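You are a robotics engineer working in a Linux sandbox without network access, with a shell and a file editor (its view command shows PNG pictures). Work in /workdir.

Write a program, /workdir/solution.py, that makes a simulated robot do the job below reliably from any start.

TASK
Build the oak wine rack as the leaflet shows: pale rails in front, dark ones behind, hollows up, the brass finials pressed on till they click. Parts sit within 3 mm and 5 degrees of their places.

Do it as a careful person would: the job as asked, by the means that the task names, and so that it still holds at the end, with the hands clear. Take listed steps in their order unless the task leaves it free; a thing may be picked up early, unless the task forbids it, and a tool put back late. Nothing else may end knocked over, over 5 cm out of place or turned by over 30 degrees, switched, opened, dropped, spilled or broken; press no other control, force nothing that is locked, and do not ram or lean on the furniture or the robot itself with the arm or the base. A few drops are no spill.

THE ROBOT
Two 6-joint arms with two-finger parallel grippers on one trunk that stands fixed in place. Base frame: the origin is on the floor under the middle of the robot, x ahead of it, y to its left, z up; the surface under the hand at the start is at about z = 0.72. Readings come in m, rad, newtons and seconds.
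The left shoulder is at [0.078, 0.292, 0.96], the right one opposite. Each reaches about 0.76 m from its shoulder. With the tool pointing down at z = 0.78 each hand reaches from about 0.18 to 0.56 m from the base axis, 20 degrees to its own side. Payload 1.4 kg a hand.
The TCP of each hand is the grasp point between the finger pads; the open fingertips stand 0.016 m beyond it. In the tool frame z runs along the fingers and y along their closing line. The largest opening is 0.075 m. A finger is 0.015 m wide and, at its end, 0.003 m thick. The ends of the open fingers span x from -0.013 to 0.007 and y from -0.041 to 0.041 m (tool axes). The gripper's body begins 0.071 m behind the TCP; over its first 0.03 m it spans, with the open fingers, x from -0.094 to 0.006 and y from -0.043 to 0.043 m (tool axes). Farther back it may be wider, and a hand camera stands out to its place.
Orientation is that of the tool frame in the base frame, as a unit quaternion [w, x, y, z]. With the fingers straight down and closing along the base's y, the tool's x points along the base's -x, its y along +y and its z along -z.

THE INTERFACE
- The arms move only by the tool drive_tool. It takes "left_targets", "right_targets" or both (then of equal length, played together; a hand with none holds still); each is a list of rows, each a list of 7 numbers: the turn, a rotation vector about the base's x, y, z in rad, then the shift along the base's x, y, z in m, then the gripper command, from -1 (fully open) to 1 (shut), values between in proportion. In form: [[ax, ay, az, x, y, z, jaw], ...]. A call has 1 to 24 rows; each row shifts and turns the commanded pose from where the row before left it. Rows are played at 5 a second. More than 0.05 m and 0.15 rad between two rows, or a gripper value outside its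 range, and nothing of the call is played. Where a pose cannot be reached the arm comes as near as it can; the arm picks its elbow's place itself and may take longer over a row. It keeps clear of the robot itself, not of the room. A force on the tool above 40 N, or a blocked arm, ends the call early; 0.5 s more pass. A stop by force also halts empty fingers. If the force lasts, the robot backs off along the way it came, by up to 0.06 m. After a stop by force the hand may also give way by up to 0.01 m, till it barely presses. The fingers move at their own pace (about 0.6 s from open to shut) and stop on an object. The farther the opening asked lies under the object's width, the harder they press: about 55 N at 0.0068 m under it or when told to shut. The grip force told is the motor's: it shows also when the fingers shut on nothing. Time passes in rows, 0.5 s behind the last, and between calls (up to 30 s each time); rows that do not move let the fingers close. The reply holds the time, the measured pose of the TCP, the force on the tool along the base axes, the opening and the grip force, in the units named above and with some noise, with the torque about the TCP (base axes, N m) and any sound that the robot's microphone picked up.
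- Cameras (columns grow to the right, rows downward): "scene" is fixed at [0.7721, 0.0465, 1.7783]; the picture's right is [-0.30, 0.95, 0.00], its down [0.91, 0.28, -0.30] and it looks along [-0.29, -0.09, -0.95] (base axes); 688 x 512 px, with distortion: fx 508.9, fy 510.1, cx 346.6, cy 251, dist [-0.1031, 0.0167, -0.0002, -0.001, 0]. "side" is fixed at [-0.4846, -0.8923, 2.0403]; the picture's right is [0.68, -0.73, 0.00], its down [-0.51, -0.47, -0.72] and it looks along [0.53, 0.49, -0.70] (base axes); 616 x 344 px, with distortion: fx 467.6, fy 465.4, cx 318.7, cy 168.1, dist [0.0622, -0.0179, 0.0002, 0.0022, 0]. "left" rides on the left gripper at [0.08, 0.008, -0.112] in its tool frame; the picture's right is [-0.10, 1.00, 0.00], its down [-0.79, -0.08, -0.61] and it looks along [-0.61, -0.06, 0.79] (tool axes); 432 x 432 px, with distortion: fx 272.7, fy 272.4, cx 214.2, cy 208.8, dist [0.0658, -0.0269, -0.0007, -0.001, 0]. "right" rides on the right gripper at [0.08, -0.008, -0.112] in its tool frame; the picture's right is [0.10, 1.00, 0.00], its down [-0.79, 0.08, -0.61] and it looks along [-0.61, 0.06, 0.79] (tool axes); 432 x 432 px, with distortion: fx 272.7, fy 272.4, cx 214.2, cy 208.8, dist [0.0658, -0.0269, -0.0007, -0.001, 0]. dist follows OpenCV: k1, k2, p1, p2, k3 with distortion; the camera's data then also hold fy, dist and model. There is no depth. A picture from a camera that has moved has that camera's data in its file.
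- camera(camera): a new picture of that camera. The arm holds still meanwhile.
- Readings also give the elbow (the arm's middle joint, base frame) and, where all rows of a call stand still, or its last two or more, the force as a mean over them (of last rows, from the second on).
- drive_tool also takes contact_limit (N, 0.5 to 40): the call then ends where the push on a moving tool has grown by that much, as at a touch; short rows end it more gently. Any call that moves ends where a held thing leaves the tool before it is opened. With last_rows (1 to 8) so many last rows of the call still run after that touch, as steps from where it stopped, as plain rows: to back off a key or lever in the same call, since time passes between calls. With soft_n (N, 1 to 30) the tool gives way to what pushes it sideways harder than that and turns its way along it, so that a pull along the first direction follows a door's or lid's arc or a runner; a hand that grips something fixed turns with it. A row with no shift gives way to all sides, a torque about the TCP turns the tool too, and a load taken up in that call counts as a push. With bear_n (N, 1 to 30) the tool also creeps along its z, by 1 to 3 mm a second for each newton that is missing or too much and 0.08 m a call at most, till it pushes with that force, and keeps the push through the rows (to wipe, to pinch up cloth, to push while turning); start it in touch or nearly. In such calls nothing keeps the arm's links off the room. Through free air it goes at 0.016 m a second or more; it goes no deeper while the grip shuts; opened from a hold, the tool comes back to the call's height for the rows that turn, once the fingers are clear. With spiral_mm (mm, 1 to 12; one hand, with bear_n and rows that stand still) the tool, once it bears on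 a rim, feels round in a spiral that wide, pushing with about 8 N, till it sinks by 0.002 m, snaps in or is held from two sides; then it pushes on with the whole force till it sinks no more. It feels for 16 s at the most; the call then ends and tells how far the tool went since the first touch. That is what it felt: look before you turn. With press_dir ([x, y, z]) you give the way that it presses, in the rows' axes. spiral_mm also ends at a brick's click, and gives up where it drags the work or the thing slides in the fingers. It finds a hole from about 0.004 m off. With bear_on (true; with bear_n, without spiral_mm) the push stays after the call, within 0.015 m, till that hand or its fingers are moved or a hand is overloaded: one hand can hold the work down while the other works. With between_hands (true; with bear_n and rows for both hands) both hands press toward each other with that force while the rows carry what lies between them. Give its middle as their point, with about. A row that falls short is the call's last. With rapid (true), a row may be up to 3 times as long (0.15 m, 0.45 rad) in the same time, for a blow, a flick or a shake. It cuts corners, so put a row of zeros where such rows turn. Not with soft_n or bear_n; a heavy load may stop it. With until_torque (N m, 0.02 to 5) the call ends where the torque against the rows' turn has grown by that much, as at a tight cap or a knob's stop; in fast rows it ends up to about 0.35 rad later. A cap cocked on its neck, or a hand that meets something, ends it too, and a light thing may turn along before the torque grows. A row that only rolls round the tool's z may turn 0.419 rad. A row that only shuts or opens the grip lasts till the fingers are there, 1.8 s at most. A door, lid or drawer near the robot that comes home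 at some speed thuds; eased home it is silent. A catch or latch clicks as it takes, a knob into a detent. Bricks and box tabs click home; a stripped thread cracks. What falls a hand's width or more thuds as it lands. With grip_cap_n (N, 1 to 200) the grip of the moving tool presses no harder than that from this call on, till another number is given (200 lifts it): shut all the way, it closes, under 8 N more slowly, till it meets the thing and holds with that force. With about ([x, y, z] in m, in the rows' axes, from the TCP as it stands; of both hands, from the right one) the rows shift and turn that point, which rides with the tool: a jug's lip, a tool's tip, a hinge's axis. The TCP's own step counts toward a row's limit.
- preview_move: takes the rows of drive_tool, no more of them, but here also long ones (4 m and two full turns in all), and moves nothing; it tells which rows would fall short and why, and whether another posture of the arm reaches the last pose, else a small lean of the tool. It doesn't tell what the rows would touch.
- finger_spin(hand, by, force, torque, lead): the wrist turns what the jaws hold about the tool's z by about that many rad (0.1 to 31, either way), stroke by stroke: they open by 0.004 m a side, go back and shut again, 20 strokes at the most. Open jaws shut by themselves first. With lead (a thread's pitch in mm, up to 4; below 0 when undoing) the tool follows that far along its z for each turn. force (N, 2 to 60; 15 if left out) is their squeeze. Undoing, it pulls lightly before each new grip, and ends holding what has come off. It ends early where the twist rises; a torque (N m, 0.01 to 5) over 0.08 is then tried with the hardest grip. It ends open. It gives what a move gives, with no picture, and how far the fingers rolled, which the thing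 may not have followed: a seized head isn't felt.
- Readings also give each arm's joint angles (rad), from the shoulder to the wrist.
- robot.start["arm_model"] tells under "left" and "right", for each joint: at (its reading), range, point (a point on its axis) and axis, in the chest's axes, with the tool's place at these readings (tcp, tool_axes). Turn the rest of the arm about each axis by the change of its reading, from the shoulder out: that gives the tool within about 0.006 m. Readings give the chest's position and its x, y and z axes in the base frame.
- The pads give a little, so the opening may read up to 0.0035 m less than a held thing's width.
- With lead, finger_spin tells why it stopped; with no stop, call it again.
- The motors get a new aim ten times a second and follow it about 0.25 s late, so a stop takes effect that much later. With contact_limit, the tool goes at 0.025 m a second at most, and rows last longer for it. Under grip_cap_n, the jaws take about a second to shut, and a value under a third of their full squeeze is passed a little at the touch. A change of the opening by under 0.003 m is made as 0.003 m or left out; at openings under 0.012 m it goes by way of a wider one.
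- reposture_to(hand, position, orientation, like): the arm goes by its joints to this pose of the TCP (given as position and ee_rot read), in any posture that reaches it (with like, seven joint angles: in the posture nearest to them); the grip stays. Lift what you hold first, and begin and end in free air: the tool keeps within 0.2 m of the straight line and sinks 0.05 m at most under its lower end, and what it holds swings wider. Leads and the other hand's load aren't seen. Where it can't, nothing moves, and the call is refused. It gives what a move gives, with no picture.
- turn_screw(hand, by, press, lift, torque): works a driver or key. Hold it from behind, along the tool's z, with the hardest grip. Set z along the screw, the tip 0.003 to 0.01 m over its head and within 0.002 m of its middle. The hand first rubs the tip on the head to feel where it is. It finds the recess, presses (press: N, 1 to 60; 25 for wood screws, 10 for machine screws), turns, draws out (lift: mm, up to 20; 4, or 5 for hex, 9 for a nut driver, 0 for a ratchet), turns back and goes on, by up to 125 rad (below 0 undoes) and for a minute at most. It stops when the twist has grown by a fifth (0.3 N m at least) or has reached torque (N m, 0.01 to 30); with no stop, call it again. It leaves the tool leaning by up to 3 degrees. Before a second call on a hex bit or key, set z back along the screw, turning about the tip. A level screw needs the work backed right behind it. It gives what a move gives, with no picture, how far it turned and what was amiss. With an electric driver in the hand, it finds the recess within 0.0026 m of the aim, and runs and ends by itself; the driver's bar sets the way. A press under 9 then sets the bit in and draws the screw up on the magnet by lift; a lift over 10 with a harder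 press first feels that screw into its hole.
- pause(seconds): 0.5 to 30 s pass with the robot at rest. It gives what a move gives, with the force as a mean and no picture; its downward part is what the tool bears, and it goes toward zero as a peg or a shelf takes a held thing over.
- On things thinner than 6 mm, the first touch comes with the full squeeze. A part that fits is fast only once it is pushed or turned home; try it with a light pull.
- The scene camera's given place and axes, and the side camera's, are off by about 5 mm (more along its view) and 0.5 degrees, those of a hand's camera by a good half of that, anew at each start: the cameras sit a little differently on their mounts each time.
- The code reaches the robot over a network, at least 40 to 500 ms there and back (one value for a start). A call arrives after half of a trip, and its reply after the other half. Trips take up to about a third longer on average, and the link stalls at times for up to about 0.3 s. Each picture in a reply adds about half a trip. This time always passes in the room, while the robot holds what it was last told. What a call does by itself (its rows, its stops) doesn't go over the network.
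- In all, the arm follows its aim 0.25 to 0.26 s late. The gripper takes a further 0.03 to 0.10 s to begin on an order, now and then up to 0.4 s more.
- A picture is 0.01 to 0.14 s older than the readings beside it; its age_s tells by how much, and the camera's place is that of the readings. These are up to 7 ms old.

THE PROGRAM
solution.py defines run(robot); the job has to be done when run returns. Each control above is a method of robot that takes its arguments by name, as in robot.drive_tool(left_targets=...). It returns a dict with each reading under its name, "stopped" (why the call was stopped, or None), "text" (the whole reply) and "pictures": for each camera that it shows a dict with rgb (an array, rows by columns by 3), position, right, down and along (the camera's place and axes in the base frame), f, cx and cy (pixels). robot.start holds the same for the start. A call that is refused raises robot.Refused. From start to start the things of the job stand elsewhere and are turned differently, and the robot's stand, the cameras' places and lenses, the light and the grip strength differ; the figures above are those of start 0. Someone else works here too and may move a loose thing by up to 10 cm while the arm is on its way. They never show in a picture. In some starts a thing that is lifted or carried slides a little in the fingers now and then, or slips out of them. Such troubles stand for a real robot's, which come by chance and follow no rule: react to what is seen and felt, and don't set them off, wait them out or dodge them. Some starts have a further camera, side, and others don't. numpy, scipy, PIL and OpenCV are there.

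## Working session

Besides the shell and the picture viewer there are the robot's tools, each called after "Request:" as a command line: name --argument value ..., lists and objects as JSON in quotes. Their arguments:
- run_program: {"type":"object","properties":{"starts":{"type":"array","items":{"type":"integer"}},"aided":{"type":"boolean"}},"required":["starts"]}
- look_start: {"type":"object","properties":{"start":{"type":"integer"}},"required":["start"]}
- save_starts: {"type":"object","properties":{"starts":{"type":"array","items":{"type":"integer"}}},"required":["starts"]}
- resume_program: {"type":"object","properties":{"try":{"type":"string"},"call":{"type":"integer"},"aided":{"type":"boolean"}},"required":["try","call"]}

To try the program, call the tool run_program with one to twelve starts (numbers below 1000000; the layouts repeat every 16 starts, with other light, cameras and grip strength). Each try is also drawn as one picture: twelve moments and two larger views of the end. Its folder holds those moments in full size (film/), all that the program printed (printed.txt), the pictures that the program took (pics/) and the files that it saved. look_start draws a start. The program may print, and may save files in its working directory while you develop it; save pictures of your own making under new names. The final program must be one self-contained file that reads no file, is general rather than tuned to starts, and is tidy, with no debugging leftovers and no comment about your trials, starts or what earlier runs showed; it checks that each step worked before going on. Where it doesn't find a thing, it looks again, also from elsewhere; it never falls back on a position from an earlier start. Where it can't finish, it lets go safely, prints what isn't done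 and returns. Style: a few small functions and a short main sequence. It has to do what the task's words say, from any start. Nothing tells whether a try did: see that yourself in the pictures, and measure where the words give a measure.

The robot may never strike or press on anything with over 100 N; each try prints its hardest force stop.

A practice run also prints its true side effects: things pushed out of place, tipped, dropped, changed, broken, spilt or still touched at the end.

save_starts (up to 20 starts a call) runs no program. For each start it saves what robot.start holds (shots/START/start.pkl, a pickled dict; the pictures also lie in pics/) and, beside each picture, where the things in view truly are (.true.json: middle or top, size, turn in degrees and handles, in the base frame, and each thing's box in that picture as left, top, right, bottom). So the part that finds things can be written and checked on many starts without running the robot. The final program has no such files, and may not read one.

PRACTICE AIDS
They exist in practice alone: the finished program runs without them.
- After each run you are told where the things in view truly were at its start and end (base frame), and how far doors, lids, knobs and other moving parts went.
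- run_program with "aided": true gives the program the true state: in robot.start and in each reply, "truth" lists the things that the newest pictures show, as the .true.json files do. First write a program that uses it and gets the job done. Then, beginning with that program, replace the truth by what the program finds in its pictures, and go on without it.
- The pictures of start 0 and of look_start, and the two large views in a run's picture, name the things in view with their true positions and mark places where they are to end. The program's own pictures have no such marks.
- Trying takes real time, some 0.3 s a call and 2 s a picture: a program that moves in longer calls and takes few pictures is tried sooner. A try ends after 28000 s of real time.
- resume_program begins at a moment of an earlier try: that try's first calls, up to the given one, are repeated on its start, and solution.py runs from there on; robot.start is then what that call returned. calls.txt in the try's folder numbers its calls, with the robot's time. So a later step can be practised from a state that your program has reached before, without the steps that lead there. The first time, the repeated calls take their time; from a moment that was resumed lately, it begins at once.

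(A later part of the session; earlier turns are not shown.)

```bash
cd /workdir; cat src/h_rig.py src/h_search.py
```

```text
# ---------------------------------------------------------------- both arms and the cameras

TABLE = 0.72
WORKPLACE = np.array([0.5, 0, TABLE + 18 * MM])
RESTING = spread([2 * MM, 2 * MM, 0], [0, 0, 0.02])
CREEPING = spread([0.2 * MM, 0.1 * MM, 0.2 * MM], np.array([0.1, 0.3, 0.1]) * DEG)
SLIPPING = spread([2 * MM, 0.2 * MM, 2 * MM], np.array([0.5, 3, 0.5]) * DEG)
REACH = np.array([1.0, 1.0, 0.8, 0.5, 0.4, 0.3])


class Trouble(Exception):
    """A step did not go as planned; that may put a part's place in doubt."""

    def __init__(self, why, part=None):
        super().__init__(why)
        self.part = part


class Impasse(Exception):
    """The job cannot go on."""


def still(part):
    """A part as a thing that stays where it is now believed to be."""
    return Thing(part.kind, part.shape, part.pose)


def apart(a, b):
    """The distance between joint angles, each weighted by how much of the arm it moves."""
    return np.linalg.norm((a - b) * REACH, axis=-1)


def between(a, b, step):
    """Rows of joint angles from a to b."""
    return np.linspace(a, b, int(apart(a, b) / step) + 2)


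def find_path(start, goal, free, random):
    """Joint waypoints from start to goal whose legs are all free, by growing a tree from each end."""
    if free(start, goal):
        return [start, goal]
    trees = [[[start]], [[goal]]]
    for k in range(400):
        grown, other = trees[k % 2], trees[1 - k % 2]
        wish = start + (goal - start) * random.uniform(-0.1, 1.1)
        wish += random.normal(size=6) * (0.1 + k / 400) / REACH ** 0.5
        wish = np.clip(wish, LIMITS[0] + 0.15, LIMITS[1] - 0.15)
        branch = min(grown, key=lambda path: apart(path[-1], wish))
        tip = branch[-1] + (wish - branch[-1]) * min(1, random.uniform(0.1, 0.6) / apart(branch[-1], wish))
        if free(branch[-1], tip):
            grown.append(branch + [tip])
            partner = min(other, key=lambda path: apart(path[-1], tip))
            if free(partner[-1], tip):
                return shorten((grown[-1] + partner[::-1])[::-1 if k % 2 else 1], free)
    return None


def shorten(path, free):
    """The path without the waypoints that can be skipped."""
    if len(path) < 3:
        return path
    onward = next((k for k in range(len(path) - 1, 1, -1) if free(path[0], path[k])), 1)
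    return [path[0]] + shorten(path[onward:], free)


def improve(path, free, hazard, random):
    """Bend a joint path bit by bit so that it stays free and gathers less hazard on its way."""
    def cost(*points):
        return sum(apart(a, b) * hazard(np.linspace(a, b, 9)[1::2]).mean() for a, b in zip(points, points[1:]))

    for longest, size in ((1.0, 0.25), (0.4, 0.12), (0.25, 0.06)):
        path = [point for a, b in zip(path, path[1:]) for point in between(a, b, longest)[:-1]] + path[-1:]
        for k in random.permutation(list(range(1, len(path) - 1)) * 40):
            a, old, b = path[k - 1:k + 2]
            new = old + ((a + b) / 2 - old) * random.uniform() ** 2 + random.normal(size=6) * size * random.uniform()
            if margin(new) > 0.1 and cost(a, new, b) < cost(a, old, b) and free(a, new) and free(new, b):
                path[k] = new
    return path


def paced(path, speed):
    """A joint path cut into rows that start and end gently."""
    fine = np.vstack([between(a, b, 0.004) for a, b in zip(path, path[1:])])
    tools = link_poses(fine)[6]
    shifts = np.linalg.norm(np.diff(tools[:, :3, 3], axis=0), axis=1)
    turns = Rotation.from_matrix(tools[1:, :3, :3] @ tools[:-1, :3, :3].transpose(0, 2, 1)).magnitude()
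    gone = np.r_[0, np.cumsum(np.maximum(shifts, turns / 3))]
    count = int(1.3 * gone[-1] / (0.2 * speed)) + 1
    share = np.arange(1, count + 1) / count
    share -= 0.3 * np.sin(2 * np.pi * share) / (2 * np.pi)
    return np.stack([np.interp(share * gone[-1], gone, column) for column in fine.T], 1)


class Rig:
    """The robot with all that it believes about itself and the kit."""

    def __init__(self, robot):
        self.robot, self.belief, self.random = robot, Belief(32), np.random.default_rng(0)
        self.arms = [Arm(self.belief, robot.start, side) for side in ("left", "right")]
        self.overhead = Frame(self.belief, View(robot.start["pictures"]["scene"]).pose, spread(6 * MM, 0.6 * DEG))
        chest = pose(robot.start["chest position"])
        self.fixtures = [Thing("stand", STAND, chest), Thing("stand", STAND, chest, berth=0.01, as_read=True)]
        self.base = Frame(self.belief, pose(-Z), np.zeros((6, 6)), None, "base", BASE)
        self.lost = [Frame(self.belief, pose(), RESTING, None, kind, SHAPES[kind])
                     for kind, count in COUNTS.items() for _ in range(count)]
        self.parts, self.unchecked, self.records, self.seats = [], [], [], rack_seats()
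        self.reply, self.snapped, self.vacated = robot.start, False, None

    def other(self, arm):
        return self.arms[arm is self.arms[0]]

    def obstacles(self, arm=None, but=()):
        """All that an arm must keep clear of; with no arm given, all but the arms."""
        carriers = (None, self.other(arm)) if arm else (None,)
        parts = [part for part in self.parts if part not in but and part.carrier in carriers]
        return [still(part) for part in [self.base] + parts] + self.fixtures + (self.other(arm).bulk() if arm else [])

    def known(self):
        return [still(part) for part in [self.base] + self.parts]

    def loose(self, kind=None):
        """The known parts that are neither held nor fitted."""
        fitted = [seat.part for seat in self.seats]
        return [part for part in self.parts if part not in fitted and not part.carrier and kind in (None, part.kind)]

    def lose(self, part):
        self.parts.remove(part)
        self.unchecked = [other for other in self.unchecked if other is not part]
        self.lost.append(part)
        part.reset(part.pose, RESTING)

    def order(self, control, **arguments):
        """Make a move and take in its readings; returns why it ended early, if it did."""
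        try:
            reply = self.reply = control(**arguments)
        except self.robot.Refused as refusal:
            return str(refusal)
        self.snapped |= "snap" in str(reply.get("heard"))
        why = reply["stopped"] or next((name for name in reply if "out of reach" in name), None)
        for arm in self.arms:
            arm.read(read_pose(reply, arm.side), arm.angles(reply[arm.side + "_joint angles"]), 0.0007)
            arm.opening = reply[arm.side + "_gripper_width"]
            if arm.held and arm.opening < max(arm.grip.width - 0.008, 0.004):
                self.lose(arm.held)
                arm.held, why = None, "the part has slipped out of the fingers"
        return why

    def drive(self, arm, aims, opening=None, rest=2, rapid=False):
        """Aim at rows of joint angles, then rest for some rows."""
        arm.asked = arm.asked if opening is None else opening
        commands = [np.clip(aim + arm.brace(aim), LIMITS[0] + 0.002, LIMITS[1] - 0.002) for aim in aims]
        tools = link_poses(np.vstack([arm.command] + commands + commands[-1:] * rest))[6]
        rows = []
        for a, b in zip(tools, tools[1:]):
            shift, angle = np.split(gap(b, a), 2)
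            count = int(max(np.linalg.norm(shift) / 0.049, np.linalg.norm(angle) / 0.148) / (3 if rapid else 1)) + 1
            rows += [[*(angle / count).tolist(), *(shift / count).tolist(), max(1 - arm.asked / 0.0375, -1.0)]] * count
        for k in range(0, len(rows), 24):
            if why := self.order(self.robot.drive_tool, **{arm.side + "_targets": rows[k:k + 24]}, rapid=rapid):
                self.anchor(arm)
                raise Trouble(why)
        arm.aim, arm.command = aims[-1], commands[-1]

    def follow(self, arm, path, speed, opening=None):
        """Go along joint waypoints, leading each joint by what its friction holds it back."""
        rows, lead, aims = paced([arm.q, *path], speed), np.clip(arm.aim - arm.q, -2.5 * LAG, 2.5 * LAG), []
        for a, b in zip(np.vstack([arm.q, rows]), rows):
            lead = lead + (arm.lag(np.sign(b - a)) - lead) * np.clip(np.abs(b - a) / 0.003, 0, 1)
            aims.append(b + lead)
        self.drive(arm, aims, opening)

    def slide(self, arm, goal, speed=0.06, free=True):
        """Go in a straight line to a true pose of the tool."""
        tool, before = arm.pose, arm.q
        path = arm.joints_for(np.array([nudge(tool, share * gap(goal, tool)) for share in np.linspace(0.2, 1, 5)]))
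        if margin(path).min() < 0:
            raise Trouble("out of reach")
        self.follow(arm, path, speed)
        if free:
            arm.learn_lags(before)

    def step(self, arm, change, free=True):
        """Turn some joints a little, and leave the others stuck."""
        lead, lag, before = arm.aim - arm.q, arm.lag(np.sign(change)), arm.q
        self.drive(arm, [arm.aim + change + np.where(lag * lead >= 0.6 * lag ** 2, 0, 0.9 * lag - lead)])
        if free:
            arm.learn_lags(before)

    def settle(self, arm, errors, tolerance):
        """Shrink errors, given with their slopes by the joints, by the few joints whose jerks cost least."""
        for _ in range(10):
            error, J = errors()
            if np.linalg.norm(error) < tolerance or arm.strained():
                break
            plans = []
            for used in itertools.product((0, 1), repeat=6):
                change = np.linalg.solve((J * used).T @ (J * used) + 0.03 ** 2 * np.eye(6), (J * used).T @ error)
                jerks = J * used * JERK * np.where(change * (arm.aim - arm.q) > 0, 1, 1.5)
                plans.append((((error - J @ change) ** 2).sum() + (jerks ** 2).sum(), change))
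            cost, change = min(plans, key=lambda plan: plan[0])
            if cost > 0.85 * error @ error:
                break
            self.step(arm, np.where(np.abs(change) > 1e-6, change, 0))
        return np.linalg.norm(errors()[0])

    def settle_at(self, arm, goal, tolerance=0.0018):
        weights = np.repeat([1, 0.06], 3)

        def errors():
            return gap(goal, arm.pose) * weights, arm.jacobian(arm.pose[:3, 3]) * weights[:, None]

        return self.settle(arm, errors, tolerance)

    def anchor(self, arm):
        """Command the arm by an absolute pose, so that its command is known again."""
        q = np.clip(arm.q, LIMITS[0] + 0.02, LIMITS[1] - 0.02)
        tool = arm.foot @ link_poses(q)[6, 0]
        quaternion = np.roll(Rotation.from_matrix(tool[:3, :3]).as_quat(), 1)
        self.order(self.robot.reposture_to, hand=arm.side, position=tool[:3, 3].tolist(),
                   orientation=quaternion.tolist(), like=list(self.reply[arm.side + "_joint angles"]))
        arm.aim = arm.command = q

    def hazard(self, shape, poses):
        """How bad a fall would be from each pose: high up, near the mat's edge, into the rack, onto what can tip."""
        to_base, points = inv(self.base.pose), spine(shape, 0.08)
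        points = carry(to_base @ poses, points).reshape(len(poses), -1, 3)
        level = points[..., :2]
        outside = np.linalg.norm(np.maximum(np.abs(level - [-0.03, 0]) - [0.1, 0.28], 0), axis=2)
        inside = np.clip(([0.1, 0.15] - np.abs(level)).min(2) / 0.04, 0, 1) * (points.shape[1] < 3)
        tippy = [apply(to_base, part.pose[:3, 3])[:2] for part in self.loose() if part.kind in ("post", "finial")]
        crowded = sum(np.exp(-((level - spot) ** 2).sum(2) / 0.05 ** 2) for spot in tippy)
        return ((0.5 + points[..., 2] / 0.1) * (1 + outside / 0.05 + inside + crowded)).mean(1)

    def plan(self, arm, goal, opening):
        """Joint waypoints that keep the arm and its load clear of everything, and the load low over the mat."""
        things, ends, load = self.obstacles(arm), np.array([arm.q, goal]), arm.held
        rooms = np.array([arm.room(end, opening, things, load) for end in ends]) - 0.002

        def free(growth, a, b):
            rows = between(a, b, 0.03)
            spare = (rooms + growth * apart(rows[:, None], ends)).min(1, keepdims=True)
            ample = 0.015 + growth / 8 * (1 + len(arm.shunned))
            return arm.room(rows, opening, things, load, np.minimum(spare, ample)) > 0

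        def hazard(rows):
            return self.hazard(load.shape, arm.links(rows)[6] @ load.local)

        for clear in (functools.partial(free, growth) for growth in (0.1, 0.03, 0)):
            if path := find_path(arm.q, goal, clear, self.random):
                return improve(path, clear, hazard, self.random) if load else path
        raise Trouble("no free way")

    def travel(self, arm, goal, opening=None):
        """Go to joint angles, gently with a load."""
        if margin(goal) < 0:
            raise Trouble("out of reach")
        path = self.plan(arm, goal, max(arm.opening, opening or 0))
        arm.lags = (arm.lags + LAG) / 2
        self.follow(arm, path[1:], 0.1 if arm.held else 0.18, opening)
        if arm.strained():
            raise Trouble(f"the {arm.side} arm is held back")

    def view(self, name):
        """A new picture, with what the robot covers in it masked."""
        view = View(self.robot.camera(camera=name)["pictures"][name], self.overhead)
        for arm in self.arms:
            if arm.side == name:
                arm.read(view.pose @ inv(arm.mount), arm.q, 0.0002)
                view.camera = arm.camera
        view.pose = view.camera.pose
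        view.blot(view.free, [thing for arm in self.arms for thing in arm.body()[-1 if arm.side == name else 0:]])
        return view

    def look(self, names, watched=()):
        """Take pictures and correct the belief by them; returns the edges that were sought."""
        return self.study([self.view(name) for name in names], watched)

    def study(self, views, watched=()):
        for part in watched:
            part.loosen(CREEPING if part.carrier else RESTING / 100)
        cameras = [view.camera for view in views]
        doubts = [(arm.drift, np.diag(DRIFT ** 2)) for arm in self.arms if arm.camera in cameras]
        doubts += [(part.slot, SLIPPING if part.carrier else RESTING) for part in watched]
        return best_fit(self.belief, views, [self.base] + self.parts, watched, doubts, 4 if watched else 8)

    def find_fingers(self, arm, picture):
        """Learn how a hand's camera sits from where it shows the fingers."""
        view = View(picture, arm.camera)
        fit(self.belief, [view], lambda view, _: FingerEdges(view, arm), (20, 14, 10, 7, 5, 3, 2, 2, 2))
# ---------------------------------------------------------------- finding things

CELL = 3 * MM
GRID = np.moveaxis(np.mgrid[-0.4:0.4:CELL, -0.7:0.7:CELL, 0:1][..., 0], 0, -1)
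TO_TINT = np.array([[1 / 3, 1 / 3, 1 / 3], [1, -1, 0], [0, 1, -1]], np.float32)
TINTS = {"grey": [(1.0, 0.0, 0.0), (0.3, 0.02, 0.02)], "green": [(0.64, -0.068, 0.24), (0.22, 0.02, 0.07)],
         "pale": [(1.15, 0.178, 0.192), (0.34, 0.028, 0.03)], "dark": [(0.57, 0.209, 0.169), (0.23, 0.045, 0.05)],
         "oak": [(0.68, 0.281, 0.307), (0.24, 0.045, 0.05)], "brass": [(0.76, 0.171, 0.425), (0.35, 0.05, 0.11)]}
RAIL_RESTS = {0: [0], 90: [0, 180], 180: [0]}
RESTS = {"dark rail": RAIL_RESTS, "pale rail": RAIL_RESTS, "post": {0: [0], 90: [0, 180]}, "tie": {0: [0], 90: [0]},
         "finial": {0: [0], 90: range(0, 360, 45), 180: [0]}}
ROLLS = {"dark rail": range(0, 360, 45), "pale rail": range(0, 360, 45), "tie": range(0, 180, 30)}


def off_mat(points):
    """How far points in the base's frame lie beyond the mat's edge."""
    return (np.abs(points[..., :2] + [0.045, 0]) - [0.165, 0.374]).max(-1)


def density(tint, usual, deviation):
    return (1 + (((tint - usual) / deviation) ** 2).sum(-1) / 8) ** -5.5 / np.prod(deviation)


def likenesses(view, base):
    """How likely each pixel has each colour of the kit; the mat tells the light's tint, the table the background."""
    eye, shown = apply(inv(base.pose), view.pose[:3, 3]), view.free > 0
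    rays = view.rays(np.argwhere(view.free >= 0)[:, ::-1] * 1.0).reshape(view.rgb.shape) @ base.pose[:3, :3]
    outside = off_mat(eye + rays * eye[2] / np.maximum(-rays[..., 2:], 0.01))
    rgb = cv2.GaussianBlur(view.rgb.astype(np.float32), (0, 0), 0.7)
    mat = np.vstack([rgb[shown & (outside < 0)], PALETTE["grey"]])
    warmth = (mat[:, 0] - mat[:, 2]) / (mat.mean(1) + 30)
    tint = rgb / np.median(mat[warmth < np.percentile(warmth, 12) + 0.05], 0) @ TO_TINT.T
    table = np.vstack([tint[shown & (0.02 < outside) & (outside < 0.12)], TINTS["grey"][0]])
    usual = np.median(table, 0)
    background = density(tint, usual, np.median(np.abs(table - usual), 0) + (0.1, 0.02, 0.02)) * (outside > 0)
    densities = {colour: density(tint, *TINTS[colour]) for colour in TINTS}
    total = sum(densities.values()) + background + 10
    return {colour: (share / total).astype(np.float32) for colour, share in densities.items()}


class Record(View):
    """A view that is kept for the search, with its camera fixed where it was."""

    def __init__(self, view, base):
        vars(self).update(vars(view), camera=self, likeness=likenesses(view, base), clue=None)
        self.free = cv2.erode(view.free, np.ones((9, 9)))

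    def motion(self):
        return 0

    def seek(self, shape, known):
        """Mark the pixels that may show an unknown thing of this shape's colour, and those that can tell at all."""
        colour = shape.solids[0].colour
        telling = np.pad(self.blot(self.free.astype(np.float32), known, colour)[1:-1, 1:-1], 1)
        self.clue = np.dstack([self.likeness[colour] * telling, telling])

    def sharpness(self, shape, T):
        """How large and how fully it would show a shape."""
        points = apply(T, spine(shape, 0.01))
        return self.shows(self.project(points)).mean() ** 2 / np.linalg.norm(points.mean(0) - self.pose[:3, 3])


def scan(view, likeness, points, yaws, around, width):
    """Poses near a place at which the points, turned by some yaw, lie on patches of that width; the best first."""
    cells = GRID + around

    @functools.lru_cache(None)
    def layer(height):
        pixels = view.project(cells.reshape(-1, 3) + Z * height)
        image = view.sample(likeness, pixels.reshape(*cells.shape[:2], 2))
        image *= view.shows(pixels, 0).reshape(image.shape)
        return cv2.GaussianBlur(image, (0, 0), 1.7) - cv2.GaussianBlur(image, (0, 0), width / CELL)

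    scores = np.array([sum(np.roll(layer(round(z, 3)), (-round(x / CELL), -round(y / CELL)), (0, 1))
                           for x, y, z in points @ turn(Z * yaw).T) for yaw in yaws]) / len(points)
    best = scores.max(0)
    peaks = np.argwhere((best >= cv2.dilate(best, np.ones((11, 11)))) & (best > 0.1))
    peaks = peaks[np.argsort(-best[tuple(peaks.T)])]
    return [pose(cells[i, j], turn(Z * yaws[scores[:, i, j].argmax()])) for i, j in peaks]


def find_base(rig, view):
    """Find the base board by its colour and fit the mat round it; it then fixes the frame for all else."""
    red, green, blue = np.moveaxis(view.rgb.astype(np.float32), 2, 0)
    greenness = np.clip(20 * (green - np.maximum(red, blue)) / (green + 30), 0, 1)
    points = np.array(list(itertools.product(np.linspace(-92, 92, 9), np.linspace(-117, 117, 11), [16]))) * MM
    for T in scan(view, greenness, points, np.arange(-60, 61, 2) * DEG, WORKPLACE, 0.15)[:3]:
        rig.base.reset(T, spread([5 * MM, 5 * MM, 0], [0, 0, 1.5 * DEG]))
        if (support(best_fit(rig.belief, [view], [rig.base], doubts=[(rig.base.slot, RESTING)])) or 0) > 0.55:
            rig.belief.fix(rig.base.slot)
            return True
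    return False


def at_rest(shape, tilt):
    """The pose of a shape that lies on level ground with its middle over the origin, tipped about its x."""
    T = pose(R=turn(X * tilt * DEG)) @ pose(-shape.bounds.mean(0))
    return raised(T, -apply(T, shape.edges[:, :3])[:, 2].min())


def floor_under(rig, shape, T):
    """The height of the highest of table, mat and board under a shape."""
    points = apply(T, spine(shape, 0.004)) * [1, 1, 0] + 2 * Z
    return max(2 - min(cast([rig.base], point, -Z[None])[0][0] for point in points), rig.base.pose[2, 3] - 0.018)


def within_reach(rig, T):
    """Whether a place lies over the table, near enough for a hand."""
    far = min(np.linalg.norm(T[:3, 3] - arm.foot[:3, 3]) for arm in rig.arms)
    return far < 0.75 and apply(inv(rig.base.pose), T[:3, 3])[0] > -0.245


def plausible(rig, shape, T):
    """Whether a part could lie there: within reach, on something and not in it."""
    skin, bones = apply(T, shape.skin), apply(T, np.vstack([shape.edges[::4, :3], spine(shape, 0.01)]))
    ground = skin[:, 2].min() - rig.base.pose[2, 3] + 0.018
    borne = -0.01 < ground and min(ground, clearance(rig.known(), skin)) < 0.01
    return within_reach(rig, T) and borne and clearance(rig.known(), bones) > -0.004


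def patches(rig, record, kind, count):
    """Rough poses in which a part would cover unexplained patches of its colour."""
    shape, eye, origin, found = SHAPES[kind], record.pose[:3, 3], rig.base.pose[:3, 3], []
    for tilt in (0, 90) if kind == "post" else (0,):
        points = apply(at_rest(shape, tilt), spine(shape, 0.022))
        yaws = np.arange(0, np.pi, CELL / (np.abs(points[:, :2]).max() + 0.001))
        peaks = (T @ at_rest(shape, tilt) for T in scan(record, record.clue[..., 0], points, yaws, origin, 0.02))
        for T in itertools.islice((T for T in peaks if within_reach(rig, T)), count):
            rise = floor_under(rig, shape, T) - origin[2]
            found.append(pose((eye - T[:3, 3]) * rise / (eye[2] - T[2, 3])) @ T)
    return found


def fullness(records, shape, poses):
    """For each pose, how much of the shape would lie on its colour, as far as the pictures can tell."""
    points = carry(poses, shape.skin[::len(shape.skin) // 40 + 1])
    clues = sum(record.sample(record.clue, record.project(points).reshape(len(poses), -1, 2)) for record in records)
    return clues[..., 0].mean(1) / (clues[..., 1].mean(1) + 0.5)


def resting_ways(rig, kind, T):
    """The poses in which a part can rest on level ground at about this place."""
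    shape = SHAPES[kind]
    x, y, _ = apply(T, shape.bounds.mean(0))
    ground = pose([x, y, floor_under(rig, shape, T)], turn(Z * np.arctan2(T[1, 0], T[0, 0])))
    return [ground @ pose(R=turn(Z * yaw * DEG)) @ at_rest(shape, tilt)
            for tilt, yaws in RESTS[kind].items() for yaw in yaws]


def swung(shape, T, angle):
    """A pose turned about the shape's middle, in its own axes."""
    middle = pose(shape.bounds.mean(0))
    return T @ middle @ pose(R=turn(angle)) @ inv(middle)


def tipped_ways(kind, T):
    """Poses in which a part that seems to rest here would be tipped a little, as over the mat's edge."""
    shape = SHAPES[kind]
    sizes = np.ptp(shape.bounds, axis=0)
    axes = np.eye(3)[np.argsort(np.abs(T[2, :3]))[:2]]
    return [T] + [swung(shape, T, sign * axis * min(0.35, 0.022 / (sizes * (1 - axis)).max()))
                  for axis in axes for sign in (1, -1)]


def leaning_ways(rig, kind, T):
    """Poses round this one, at any height and slant, in which a part would match its colour in all pictures."""
    shape, poses = SHAPES[kind], T[None]
    longest = np.ptp(shape.bounds, axis=0).argmax()
    sight, swing = unit(rig.records[-1].pose[:3, 3] - T[:3, 3]), 0.04 / np.abs(shape.bounds).max()
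    for size in (1, 0.7, 0.5, 0.3, 0.2, 0.1, 0.05):
        noise, more = rig.random.normal(size=(1200, 7)) * size, poses[np.arange(1200) % len(poses)]
        more[:, :3, 3] += 0.015 * noise[:, :3] + 0.04 * noise[:, 6:] * sight
        more[:, :3, :3] = Rotation.from_rotvec(swing * noise[:, 3:6]).as_matrix() @ more[:, :3, :3]
        poses = np.vstack([poses, more[more[:, 2, 3] > TABLE - 0.01]])
        broadside = np.linalg.norm(np.cross(poses[:, :3, longest], sight), axis=1)
        poses = poses[np.argsort(-fullness(best_records(rig, shape, poses[0], 5), shape, poses) * broadside)[:20]]
    return [swung(shape, poses[0], X * roll * DEG) for roll in ROLLS.get(kind, (0, 180))]


def best_records(rig, shape, T, count):
    return sorted(rig.records, key=lambda record: -record.sharpness(shape, T))[:count]


def fit_alone(part, views, known):
    """Fit one part among the known things; returns how well its edges agree."""
    edges = fit(part.belief, views, lambda view, _: Edges(view, [part], 2, known), (7, 4, 2.5, 2))
    weights = [np.where(e.shading, 0.5, 1) * min(1, 60 / (len(e.shading) + 1)) for e in edges]
    return sum(e.hits() @ weight for e, weight in zip(edges, weights)) / (sum(map(np.sum, weights)) + 4)


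@dataclass
class Finding:
    pose: np.ndarray
    doubt: np.ndarray
    agreement: float
    score: float


def try_pose(rig, kind, T, resting):
    """Fit a part to the best pictures from a guessed pose; the likelier ways to lie score a little higher."""
    shape = SHAPES[kind]
    swing = min(0.3, 4 * MM / np.abs(shape.bounds).max())
    doubt = spread([3 * MM, 3 * MM, 0.3 * MM], [0.003, 0.003, swing])
    if not resting:
        doubt = spread(3 * MM, [0.2 if kind in ROLLS else swing, swing, swing], T[:3, :3])
    part, records = Frame(Belief(1), T, doubt, None, kind, shape), best_records(rig, shape, T, 3)
    agreement = fit_alone(part, records, rig.known())
    agreement *= min(1, fullness(records, shape, part.pose[None])[0] / 0.25)
    return Finding(part.pose, doubt, agreement, agreement + resting * (0.06 + 0.04 * (T[2, 2] > 0.9)))


def examine(rig, kind, T):
    """The best way for a part to rest at about this pose and, unless that is convincing, to lean there."""
    found = [max((try_pose(rig, kind, way, True) for way in resting_ways(rig, kind, T)), key=score_of)]
    if found[0].agreement < 0.78 and len(rig.records) > 1:
        ways = leaning_ways(rig, kind, T) + tipped_ways(kind, found[0].pose)
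        found.append(max((try_pose(rig, kind, way, False) for way in ways), key=score_of))
    return found


def lies_otherwise(rig, name, part):
    """Look closely at a part whose ends look alike from afar; returns whether it rests in another way than believed."""
    view = rig.view(name)
    rig.study([view], [part])
    record, others = Record(view, rig.base), [still(other) for other in [rig.base] + rig.parts if other is not part]
    ways = [part.pose] + [T for T in resting_ways(rig, part.kind, part.pose) if T[:3, 2] @ part.pose[:3, 2] < 0.5]
    doubt = spread([2 * MM, 2 * MM, 0.5 * MM], [0.01, 0.01, 0.2])
    trials = [Frame(Belief(1), T, doubt, None, part.kind, part.shape) for T in ways]
    best = max(trials, key=lambda trial: fit_alone(trial, [record], others) + 0.05 * (trial is trials[0]))
    if best is not trials[0]:
        part.reset(best.pose, doubt)
    return best is not trials[0]


def find_parts(rig, view, kind):
    """Settle anew where the lost parts of a kind lie, and the unchecked ones that the newest picture shows."""
    shape, newest = SHAPES[kind], rig.records[-1]
    doubted = [part for part in rig.unchecked if part.kind == kind and newest.sharpness(shape, part.pose) > 1]
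    lost = [part for part in rig.lost if part.kind == kind]
    if not doubted + lost:
        return
    newest.seek(shape, rig.known())
    spots = patches(rig, newest, kind, len(lost) + 1) + [part.pose for part in doubted]
    for part in doubted:
        rig.lose(part)
    for record in rig.records:
        record.seek(shape, rig.known())
    findings = sorted((found for T in spots for found in examine(rig, kind, T)), key=score_of, reverse=True)
    fitting = (found for found in findings if found.agreement > 0.55 and plausible(rig, shape, found.pose))
    for part, found in zip(doubted + lost, fitting):
        part.reset(found.pose, found.doubt)
        fit_alone(part, [view], rig.known())
        rig.lost.remove(part)
        rig.parts.append(part)
        if len(rig.records) < 2 or max(record.sharpness(shape, part.pose) for record in rig.records) < 2:
            rig.unchecked.append(part)
```

```bash
cd /workdir; cat src/i_plan.py src/g_arm.py src/e_kit.py
```

```text
# ---------------------------------------------------------------- choosing grips

SPARES = (0.02, 0.014, 0.008)


@dataclass(eq=False)
class Grip:
    """A way to hold a part: the tool's pose in the part's frame."""
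    tool: np.ndarray
    width: float
    cost: float = 0.0
    pickable: bool = True
    spare: float = SPARES[0]

    @property
    def opening(self):
        return self.width + (self.spare if self.pickable else 0.012)


def grips_about(closing, ahead, point, width, inset=0, back=0, cost=0, pickable=True):
    """Grips that close along one line, turned about it in steps; the TCP is inset towards a face, or set back."""
    grips = []
    for angle, flip in itertools.product(np.arange(0, 360, 7.5) * DEG, (1, -1)):
        z = turn(closing * angle) @ ahead
        place = np.array(point) - inset * unit(ahead * (z @ ahead)) - back * z
        axes = np.array([np.cross(flip * closing, z), flip * closing, z]).T
        grips.append(Grip(pose(place * MM, axes), width * MM, cost, pickable))
    return grips


def all_grips(kind, awkward):
    """The usual grips and, for parts that lie awkwardly, some shallower ones."""
    if kind == "post":
        return [grip for z, back in ((8, 0), (22, 0), (15, 10), (-22, 11)) + ((27, 11), (0, 11), (-11, 11)) * awkward
                for grip in grips_about(Y, -Z, (0, 0, z), 24, back=back, cost=back / 20 + (z < 0))]
    if kind == "finial":
        return [grip for back, cost in ((9.5, 0), (12, 0.3))
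                for grip in grips_about(Y, -Z, (0, 0, -1), 21, back=back, cost=cost)
                + grips_about(Z, X, (0, 0, -1), 28, back=back, cost=cost + 1)[:2]]
    if kind == "tie":
        return [grip for x in (0, 25, 60) for grip in grips_about(Y, -Z, (x, 0, 0), 24, 8, cost=x / 100)
                + (grips_about(Y, -Z, (x, 0, 0), 24, 14) + grips_about(Z, Y, (x, 0, 0), 8, 9)) * awkward]
    grips, slant = [], unit(Y + Z)
    for x in (0, 90) + (-90, 113, -113) * awkward:
        grips += grips_about(Y, -Z, (x, 0, 0), 24, 9 + 4 * awkward, cost=abs(x) / 200)
        grips += grips_about(Z, Y, (x, 0, 0), 24, 6 + 7 * awkward, cost=abs(x) / 200 + 0.1)
    for x in (-90, 0, 90):
        grips += grips_about(slant, np.cross(slant, X), (x, 0, 0), 34, 5, cost=abs(x) / 200 + 0.1, pickable=False)
    return grips


def hand_room(grip, opening, thing, backs=(0, 0.02, 0.04)):
    hand = hand_points(round(opening / MM))
    tools = np.array([grip.tool @ pose(-back * Z) for back in backs])
    return clearance([thing], carry(tools, hand[:, :3]), np.tile(hand[:, 3], len(backs)))


@functools.lru_cache(None)
def grips_of(kind, spare):
    """The grips in which the hand itself stays clear of the part, opened so much wider than that."""
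    part, grips = Thing(kind, SHAPES[kind]), all_grips(kind, spare < SPARES[0])
    return [replace(grip, spare=spare) for grip in grips if hand_room(grip, grip.opening, part) > 0.0055]


@functools.lru_cache(None)
def twins(kind):
    """The turns that leave a part as it was."""
    if kind in ("post", "finial"):
        return np.array([pose(R=turn(Z * angle * DEG)) for angle in range(0, 360, 15)])
    return np.array([pose(R=turn(axis * np.pi)) for axis in ((0 * Z, Z, X, Y) if kind == "tie" else (0 * Z, Z))])


def raised(T, height):
    return pose(Z * height) @ T


def backed(T, distance):
    return T @ pose(-Z * distance)


@dataclass
class Hold:
    """An arm with a grip on a part somewhere, and how well that suits; the tool's pose is part @ twin @ grip."""
    arm: Arm
    grip: Grip
    twin: np.ndarray
    cost: float
    short: float = 0.0

    @property
    def tool(self):
        return self.twin @ self.grip.tool


def tightness(room, grip):
    least = np.interp(grip.spare, SPARES[::-1], (-0.002, 0.001, 0.0025))
    return np.inf if room < least else (max(0.012 - room, 0) / 0.012) ** 2


def holds(arm, kind, grips, place, rise, things, shorts=(0.0,)):
    """For each grip that allows it, the best way to have it on a part at place, to lift that and to back off."""
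    if not grips:
        return []
    tools = place @ twins(kind) @ np.array([grip.tool for grip in grips])[:, None]
    stages = [tools, backed(tools, 0.02), backed(tools, 0.045), raised(tools, rise / 2), raised(tools, rise)]
    stages = np.stack(stages, 2)
    q = arm.joints_for(stages)
    costs, found = arm.effort(q), []
    for i, grip in enumerate(grips):
        best = Hold(arm, grip, None, np.inf)
        for k, short in itertools.product(np.argsort(costs[i]), shorts):
            cost = costs[i, k] + (0.3 + 12 * short) * bool(short)
            if cost < best.cost - 0.03:
                rows = arm.joints_for(np.r_[raised(stages[i, k, :3], short), stages[i, k, 3:]]) if short else q[i, k]
                cost += tightness(arm.room(rows, grip.opening, things), grip)
                best = min(best, Hold(arm, grip, twins(kind)[k], cost, short), key=cost_of)
        found += [best] * bool(best.cost < np.inf)
    return sorted(found, key=cost_of)


@dataclass
class Meeting:
    """Where the giver brings a part, as joint angles, and how the other hand takes it there."""
    q: np.ndarray
    take: Hold
    cost: float


@functools.lru_cache(None)
def middle_poses():
    """Many tool poses in front of the robot."""
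    random = np.random.default_rng(0)
    poses = np.tile(np.eye(4), (24000, 1, 1))
    poses[:, :3, :3] = Rotation.from_quat(random.normal(size=(len(poses), 4))).as_matrix()
    poses[:, :3, 3] = random.uniform([0.22, -0.25, TABLE + 0.08], [0.55, 0.25, TABLE + 0.42], (len(poses), 3))
    return poses


def hands_apart(grip, other):
    """Whether one hand can take a part by a grip while the other holds it."""
    jaws = Thing("jaws", jaw_shape(round(other.opening / MM)), other.tool, 0.02)
    return hand_room(grip, grip.opening, jaws) > 0.012


def find_meeting(rig, giver, grip, kind, offers, things):
    """The best way to pass a part from this grip to one of the other arm's holds, or None."""
    taker, tools = rig.other(giver), middle_poses()
    tools = tools[margin(giver.joints_for(tools)) > 0.15]
    giving, places = giver.joints_for(np.stack([tools, backed(tools, 0.045)], 1)), tools @ inv(grip.tool)
    ease = giver.effort(giving) + 2 * (places[:, 2, 3] - TABLE) + 0.5 * (1 - np.abs(places[:, 2, 2]))
    ease += 8 * np.maximum(-0.18 - apply(inv(rig.base.pose), places[:, :3, 3])[:, 0], 0)
    takes = (Hold(taker, offer.grip, twin, offer.cost + offer.grip.cost)
             for offer in offers if offer.arm is taker for twin in twins(kind)[:4])
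    options = []
    for take in itertools.islice((take for take in takes if hands_apart(Grip(take.tool, take.grip.width), grip)), 14):
        taking = taker.joints_for(np.stack([places @ take.tool, backed(places @ take.tool, 0.045)], 1))
        costs = take.cost + ease + taker.effort(taking)
        options += [(costs[k], k, taking[k], take) for k in np.argsort(costs)[:60] if costs[k] < np.inf]
    for cost, k, taking, take in sorted(options, key=first):
        if (clearance(things, apply(places[k], SHAPES[kind].skin), 0.02) > 0.01
                and taker.room(taking, take.grip.opening, things + giver.bulk(giving[k, 0])) > 0.015
                and giver.room(giving[k], grip.opening, things + taker.bulk(taking[0])) > 0.015):
            return Meeting(giving[k, 0], take, cost + 1)
    return None
# ---------------------------------------------------------------- one arm


def read_pose(reply, side):
    w, x, y, z = reply[side + "_ee_rot"]
    return pose(reply[side + "_position"], Rotation.from_quat([x, y, z, w]).as_matrix())


class Arm:
    """What is known of one arm: its command, its reading, and how both differ from the truth."""

    def __init__(self, belief, start, side):
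        self.belief, self.side, self.sign = belief, side, 1 if side == "left" else -1
        model = start["arm_model"][side]
        self.foot = pose(np.round(start["chest position"], 3) + np.multiply(model["point"][0], (1, 1, 0)))
        self.stand = Frame(belief, self.foot, spread(13 * MM, 0.8 * DEG))
        self.offsets = belief.slot(np.eye(6) * (2 * DEG) ** 2)
        self.sag = belief.slot(np.diag(SAG ** 2))
        self.drift = belief.slot(np.diag(DRIFT ** 2))
        self.q = self.angles(model["at"])
        self.mount = inv(self.foot @ link_poses(self.q)[6, 0]) @ View(start["pictures"][side]).pose
        self.camera = Frame(belief, self.mount, spread(3 * MM, 0.3 * DEG), self)
        self.aim, self.command, self.slack = self.q, self.q, np.zeros(6)
        self.lags, self.held, self.grip = np.array([LAG, LAG]), None, None
        self.opening = self.asked = start[side + "_gripper_width"]
        self.shunned, self.mishaps = [], 0

    def angles(self, reading):
        """The robot's seven joint readings as the six angles used here."""
        signs = [-self.sign, 1, 1, 1, self.sign, -self.sign]
        return (np.delete(reading, 2) - np.array([0, 0, 1, 0, 1, 0]) * np.pi / 2) * signs

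    def read(self, tool, q, blur):
        """Take in a reading of the tool's pose, whose turn is rounded by blur, with rough joint angles."""
        links = self.foot @ link_poses(q)[:, 0]
        weights = 1 / np.repeat([0.08 * MM, blur], 3)
        J = jacobian(links, links[6, :3, 3]) * weights[:, None]
        q = q + np.linalg.solve(J.T @ J + np.eye(6) / 0.0006 ** 2, J.T @ (gap(tool, links[6]) * weights))
        moved = np.maximum(np.abs(q - self.q) - 0.001, 0)
        keep = np.exp(-np.linalg.norm(moved) / 2)
        self.belief.fade(self.drift, keep, np.diag((1 - keep ** 2) * DRIFT ** 2 + (0.3 * np.minimum(moved, PLAY)) ** 2))
        self.slack, self.q = np.clip(self.slack - (q - self.q), -PLAY, PLAY), q

    def error(self, q):
        """True joint angles less the read ones."""
        mean = self.belief.mean
        return mean[self.offsets] + mean[self.sag] * gravity(q) + mean[self.drift] + self.slack

    def links(self, q):
        """True poses of the links and the tool at rows of read joint angles."""
        return self.stand.pose @ link_poses(q + self.error(q))

    @property
    def pose(self):
        return self.links(self.q)[6, 0]

    def joints_for(self, tools):
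        """The readings at which the tool truly has these poses."""
        q = solve_joints(inv(self.stand.pose) @ tools)
        return q - self.error(q - self.error(q))

    def jacobian(self, point):
        return jacobian(self.links(self.q)[:, 0], point)

    def lag(self, sign):
        """How far each joint's aim must lead to turn it this way."""
        return sign * np.where(sign > 0, *self.lags)

    def learn_lags(self, before):
        """Learn from a move in free air that began at these joint angles."""
        lead, moved = self.aim - self.q, self.q - before
        for lags, sign in zip(self.lags, (1, -1)):
            slid = (sign * moved > 0.004) & (sign * lead > 0)
            lags += 0.5 * np.where(slid | (sign * lead > lags), np.clip(sign * lead, 0.3 * LAG, 2.2 * LAG) - lags, 0)

    def strained(self):
        """Whether something holds the arm back more than its friction can; joints nearly in line wander more."""
        return (np.abs(self.aim - self.q) > (2.5 * LAG + 0.02) * max(1, -2 * self.q[2], 1.4 * abs(self.q[4]))).any()

    def effort(self, q):
        """A cost for rows of joint angles near a limit, a stretched and unsteady elbow, or where a step went wrong."""
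        least, stretch = margin(q).min(-1), np.maximum(-0.7 - q[..., 2].min(-1), 0)
        cost = (np.maximum(0.35 - least, 0) / 0.3) ** 2 + (stretch / 0.18) ** 2 + 0.05 * np.abs(q[..., 0, 4:]).sum(-1)
        for posture in self.shunned:
            cost += 0.6 * np.exp(-((q - posture) ** 2).sum(-1).min(-1) / 0.3 ** 2)
        return np.where(least > 0.06, cost, np.inf)

    def brace(self, q):
        """What must be added to the aim for the soft joints to bear the load."""
        if not self.held:
            return 0
        links = self.links(q)[:, 0]
        return WEIGHTS[self.held.kind] * jacobian(links, (links[6] @ self.held.local)[:3, 3])[2] / STIFFNESS

    def motion(self):
        twists = self.stand.motion()
        twists[:, self.offsets] = twists[:, self.drift] = self.jacobian(np.zeros(3))
        twists[:, self.sag] = twists[:, self.offsets] * gravity(self.q)
        return twists

    def body(self, q=None, as_read=False):
        """The arm's links and, last, its gripper, as things."""
        q = self.q if q is None else q
        links = (self.foot @ link_poses(q) if as_read else self.links(q))[:, 0]
        shapes = [*LINK_SHAPES.items(), (6, jaw_shape(round(self.opening / MM)))]
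        return [Thing("arm", shape, links[i], 0.015 if as_read else 0.02, as_read) for i, shape in shapes]

    def bulk(self, q=None):
        """The arm as an obstacle: where it truly is, and where the robot's own guard takes it to be."""
        return self.body(q) + self.body(q, True)

    def room(self, q, opening, things, load=None, spare=0.0):
        """The least room for the arm with its load at rows of joint angles, less a spare for each row."""
        hand, spare = hand_points(round(opening / MM)), np.ones((len(np.atleast_2d(q)), 1)) * spare
        loaded = np.vstack([hand, np.pad(apply(load.local, load.shape.skin), ((0, 0), (0, 1)))]) if load else hand
        true, read, least = self.links(q), self.foot @ link_poses(q), 0.02
        for links, balls, as_read in ((true, loaded, False), (read, hand, True)):
            some = [thing for thing in things if thing.as_read == as_read]
            least = clearance(some, arm_centres(links), (ARM_BALLS[:, 4] * MM + spare).ravel(), least)
            least = clearance(some, carry(links[6], balls[:, :3]), (balls[:, 3] + spare).ravel(), least)
        folded = carry(np.linalg.solve(read[1], read[6]), loaded[:, :3])
        return clearance([UPPER_ARM], folded, (loaded[:, 3] + spare).ravel(), least)
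# ---------------------------------------------------------------- the kit (mm, from the leaflet)

PEGS = [(x, y) for x in (80, -80) for y in (110, -110)]


def peg(x, y, foot, top, colour):
    return [rod((x, y, foot), (x, y, top - 2), 5, colour), rod((x, y, top - 2), (x, y, top), 3, colour)]


def base_shape():
    """The mat with the jig, the base board and its dowels; the origin is on the mat under the board's middle."""
    solids = [box((-210, 120), (-374, 374), (-18, 0), "grey"), box((-99.7, 99.7), (-124.7, 124.7), (0, 15.8), "green")]
    for s in (-1, 1):
        solids += [box((s * 101, s * 110), (-14, 14), (0, 8), "pale"),
                   box((-14, 14), (s * 126, s * 135), (0, 8), "pale")]
        for t in (-1, 1):
            solids += peg(s * 80, t * 110, 15.8, 58, "pale")
            solids += [box((s * 101, s * 110), (t * 101, t * 135), (0, 8), "pale"),
                       box((s * 76, s * 101), (t * 126, t * 135), (0, 8), "pale"),
                       box((-183, -143), (s * 110 + t * 46, s * 110 + t * 54), (0, 9), "pale")]
    return Shape(solids)


def rail_shape(colour, half):
    radius = (half ** 2 + 12 ** 2) / 24
    cuts = [rod((s * 110, 0, -12), (s * 110, 0, 12), 5.5) for s in (-1, 1)]
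    cuts += [rod((s * 48, -12, radius), (s * 48, 12, radius), radius, colour) for s in (-1, 1)]
    lips = [line(np.array([x, -12, 12]) * MM, np.array([x, 12, 12]) * MM)
            for s in (-1, 1) for x in (s * 48 - half, s * 48 + half)]
    return Shape([box((-125, 125), (-12, 12), (-12, 12), colour, cuts)], lips)


BASE = base_shape()
SHAPES = {
    "pale rail": rail_shape("pale", 16.25),
    "dark rail": rail_shape("dark", 28.6),
    "post": Shape([rod((0, 0, -34), (0, 0, 34), 12, "oak", [rod((0, 0, -34), (0, 0, -14), 5.5)]),
                   *peg(0, 0, 34, 76, "oak")]),
    "tie": Shape([box((-92, 92), (-12, 12), (-4, 4), "green", [rod((x, 0, -4), (x, 0, 4), 5.5) for x in (-80, 80)])]),
    "finial": Shape([rod((0, 0, -15), (0, 0, -4.5), 11, "brass", [rod((0, 0, -15), (0, 0, -5), 5.3)]),
                     rod((0, 0, -4.5), (0, 0, 0.5), 6.5, "brass"), ball((0, 0, 5.5), 10.5, "brass", top=13.3)]),
}
COUNTS = {"dark rail": 3, "pale rail": 3, "post": 8, "tie": 2, "finial": 4}
WEIGHTS = {"pale rail": 0.8, "dark rail": 0.8, "post": 0.2, "tie": 0.2, "finial": 0.3}
```

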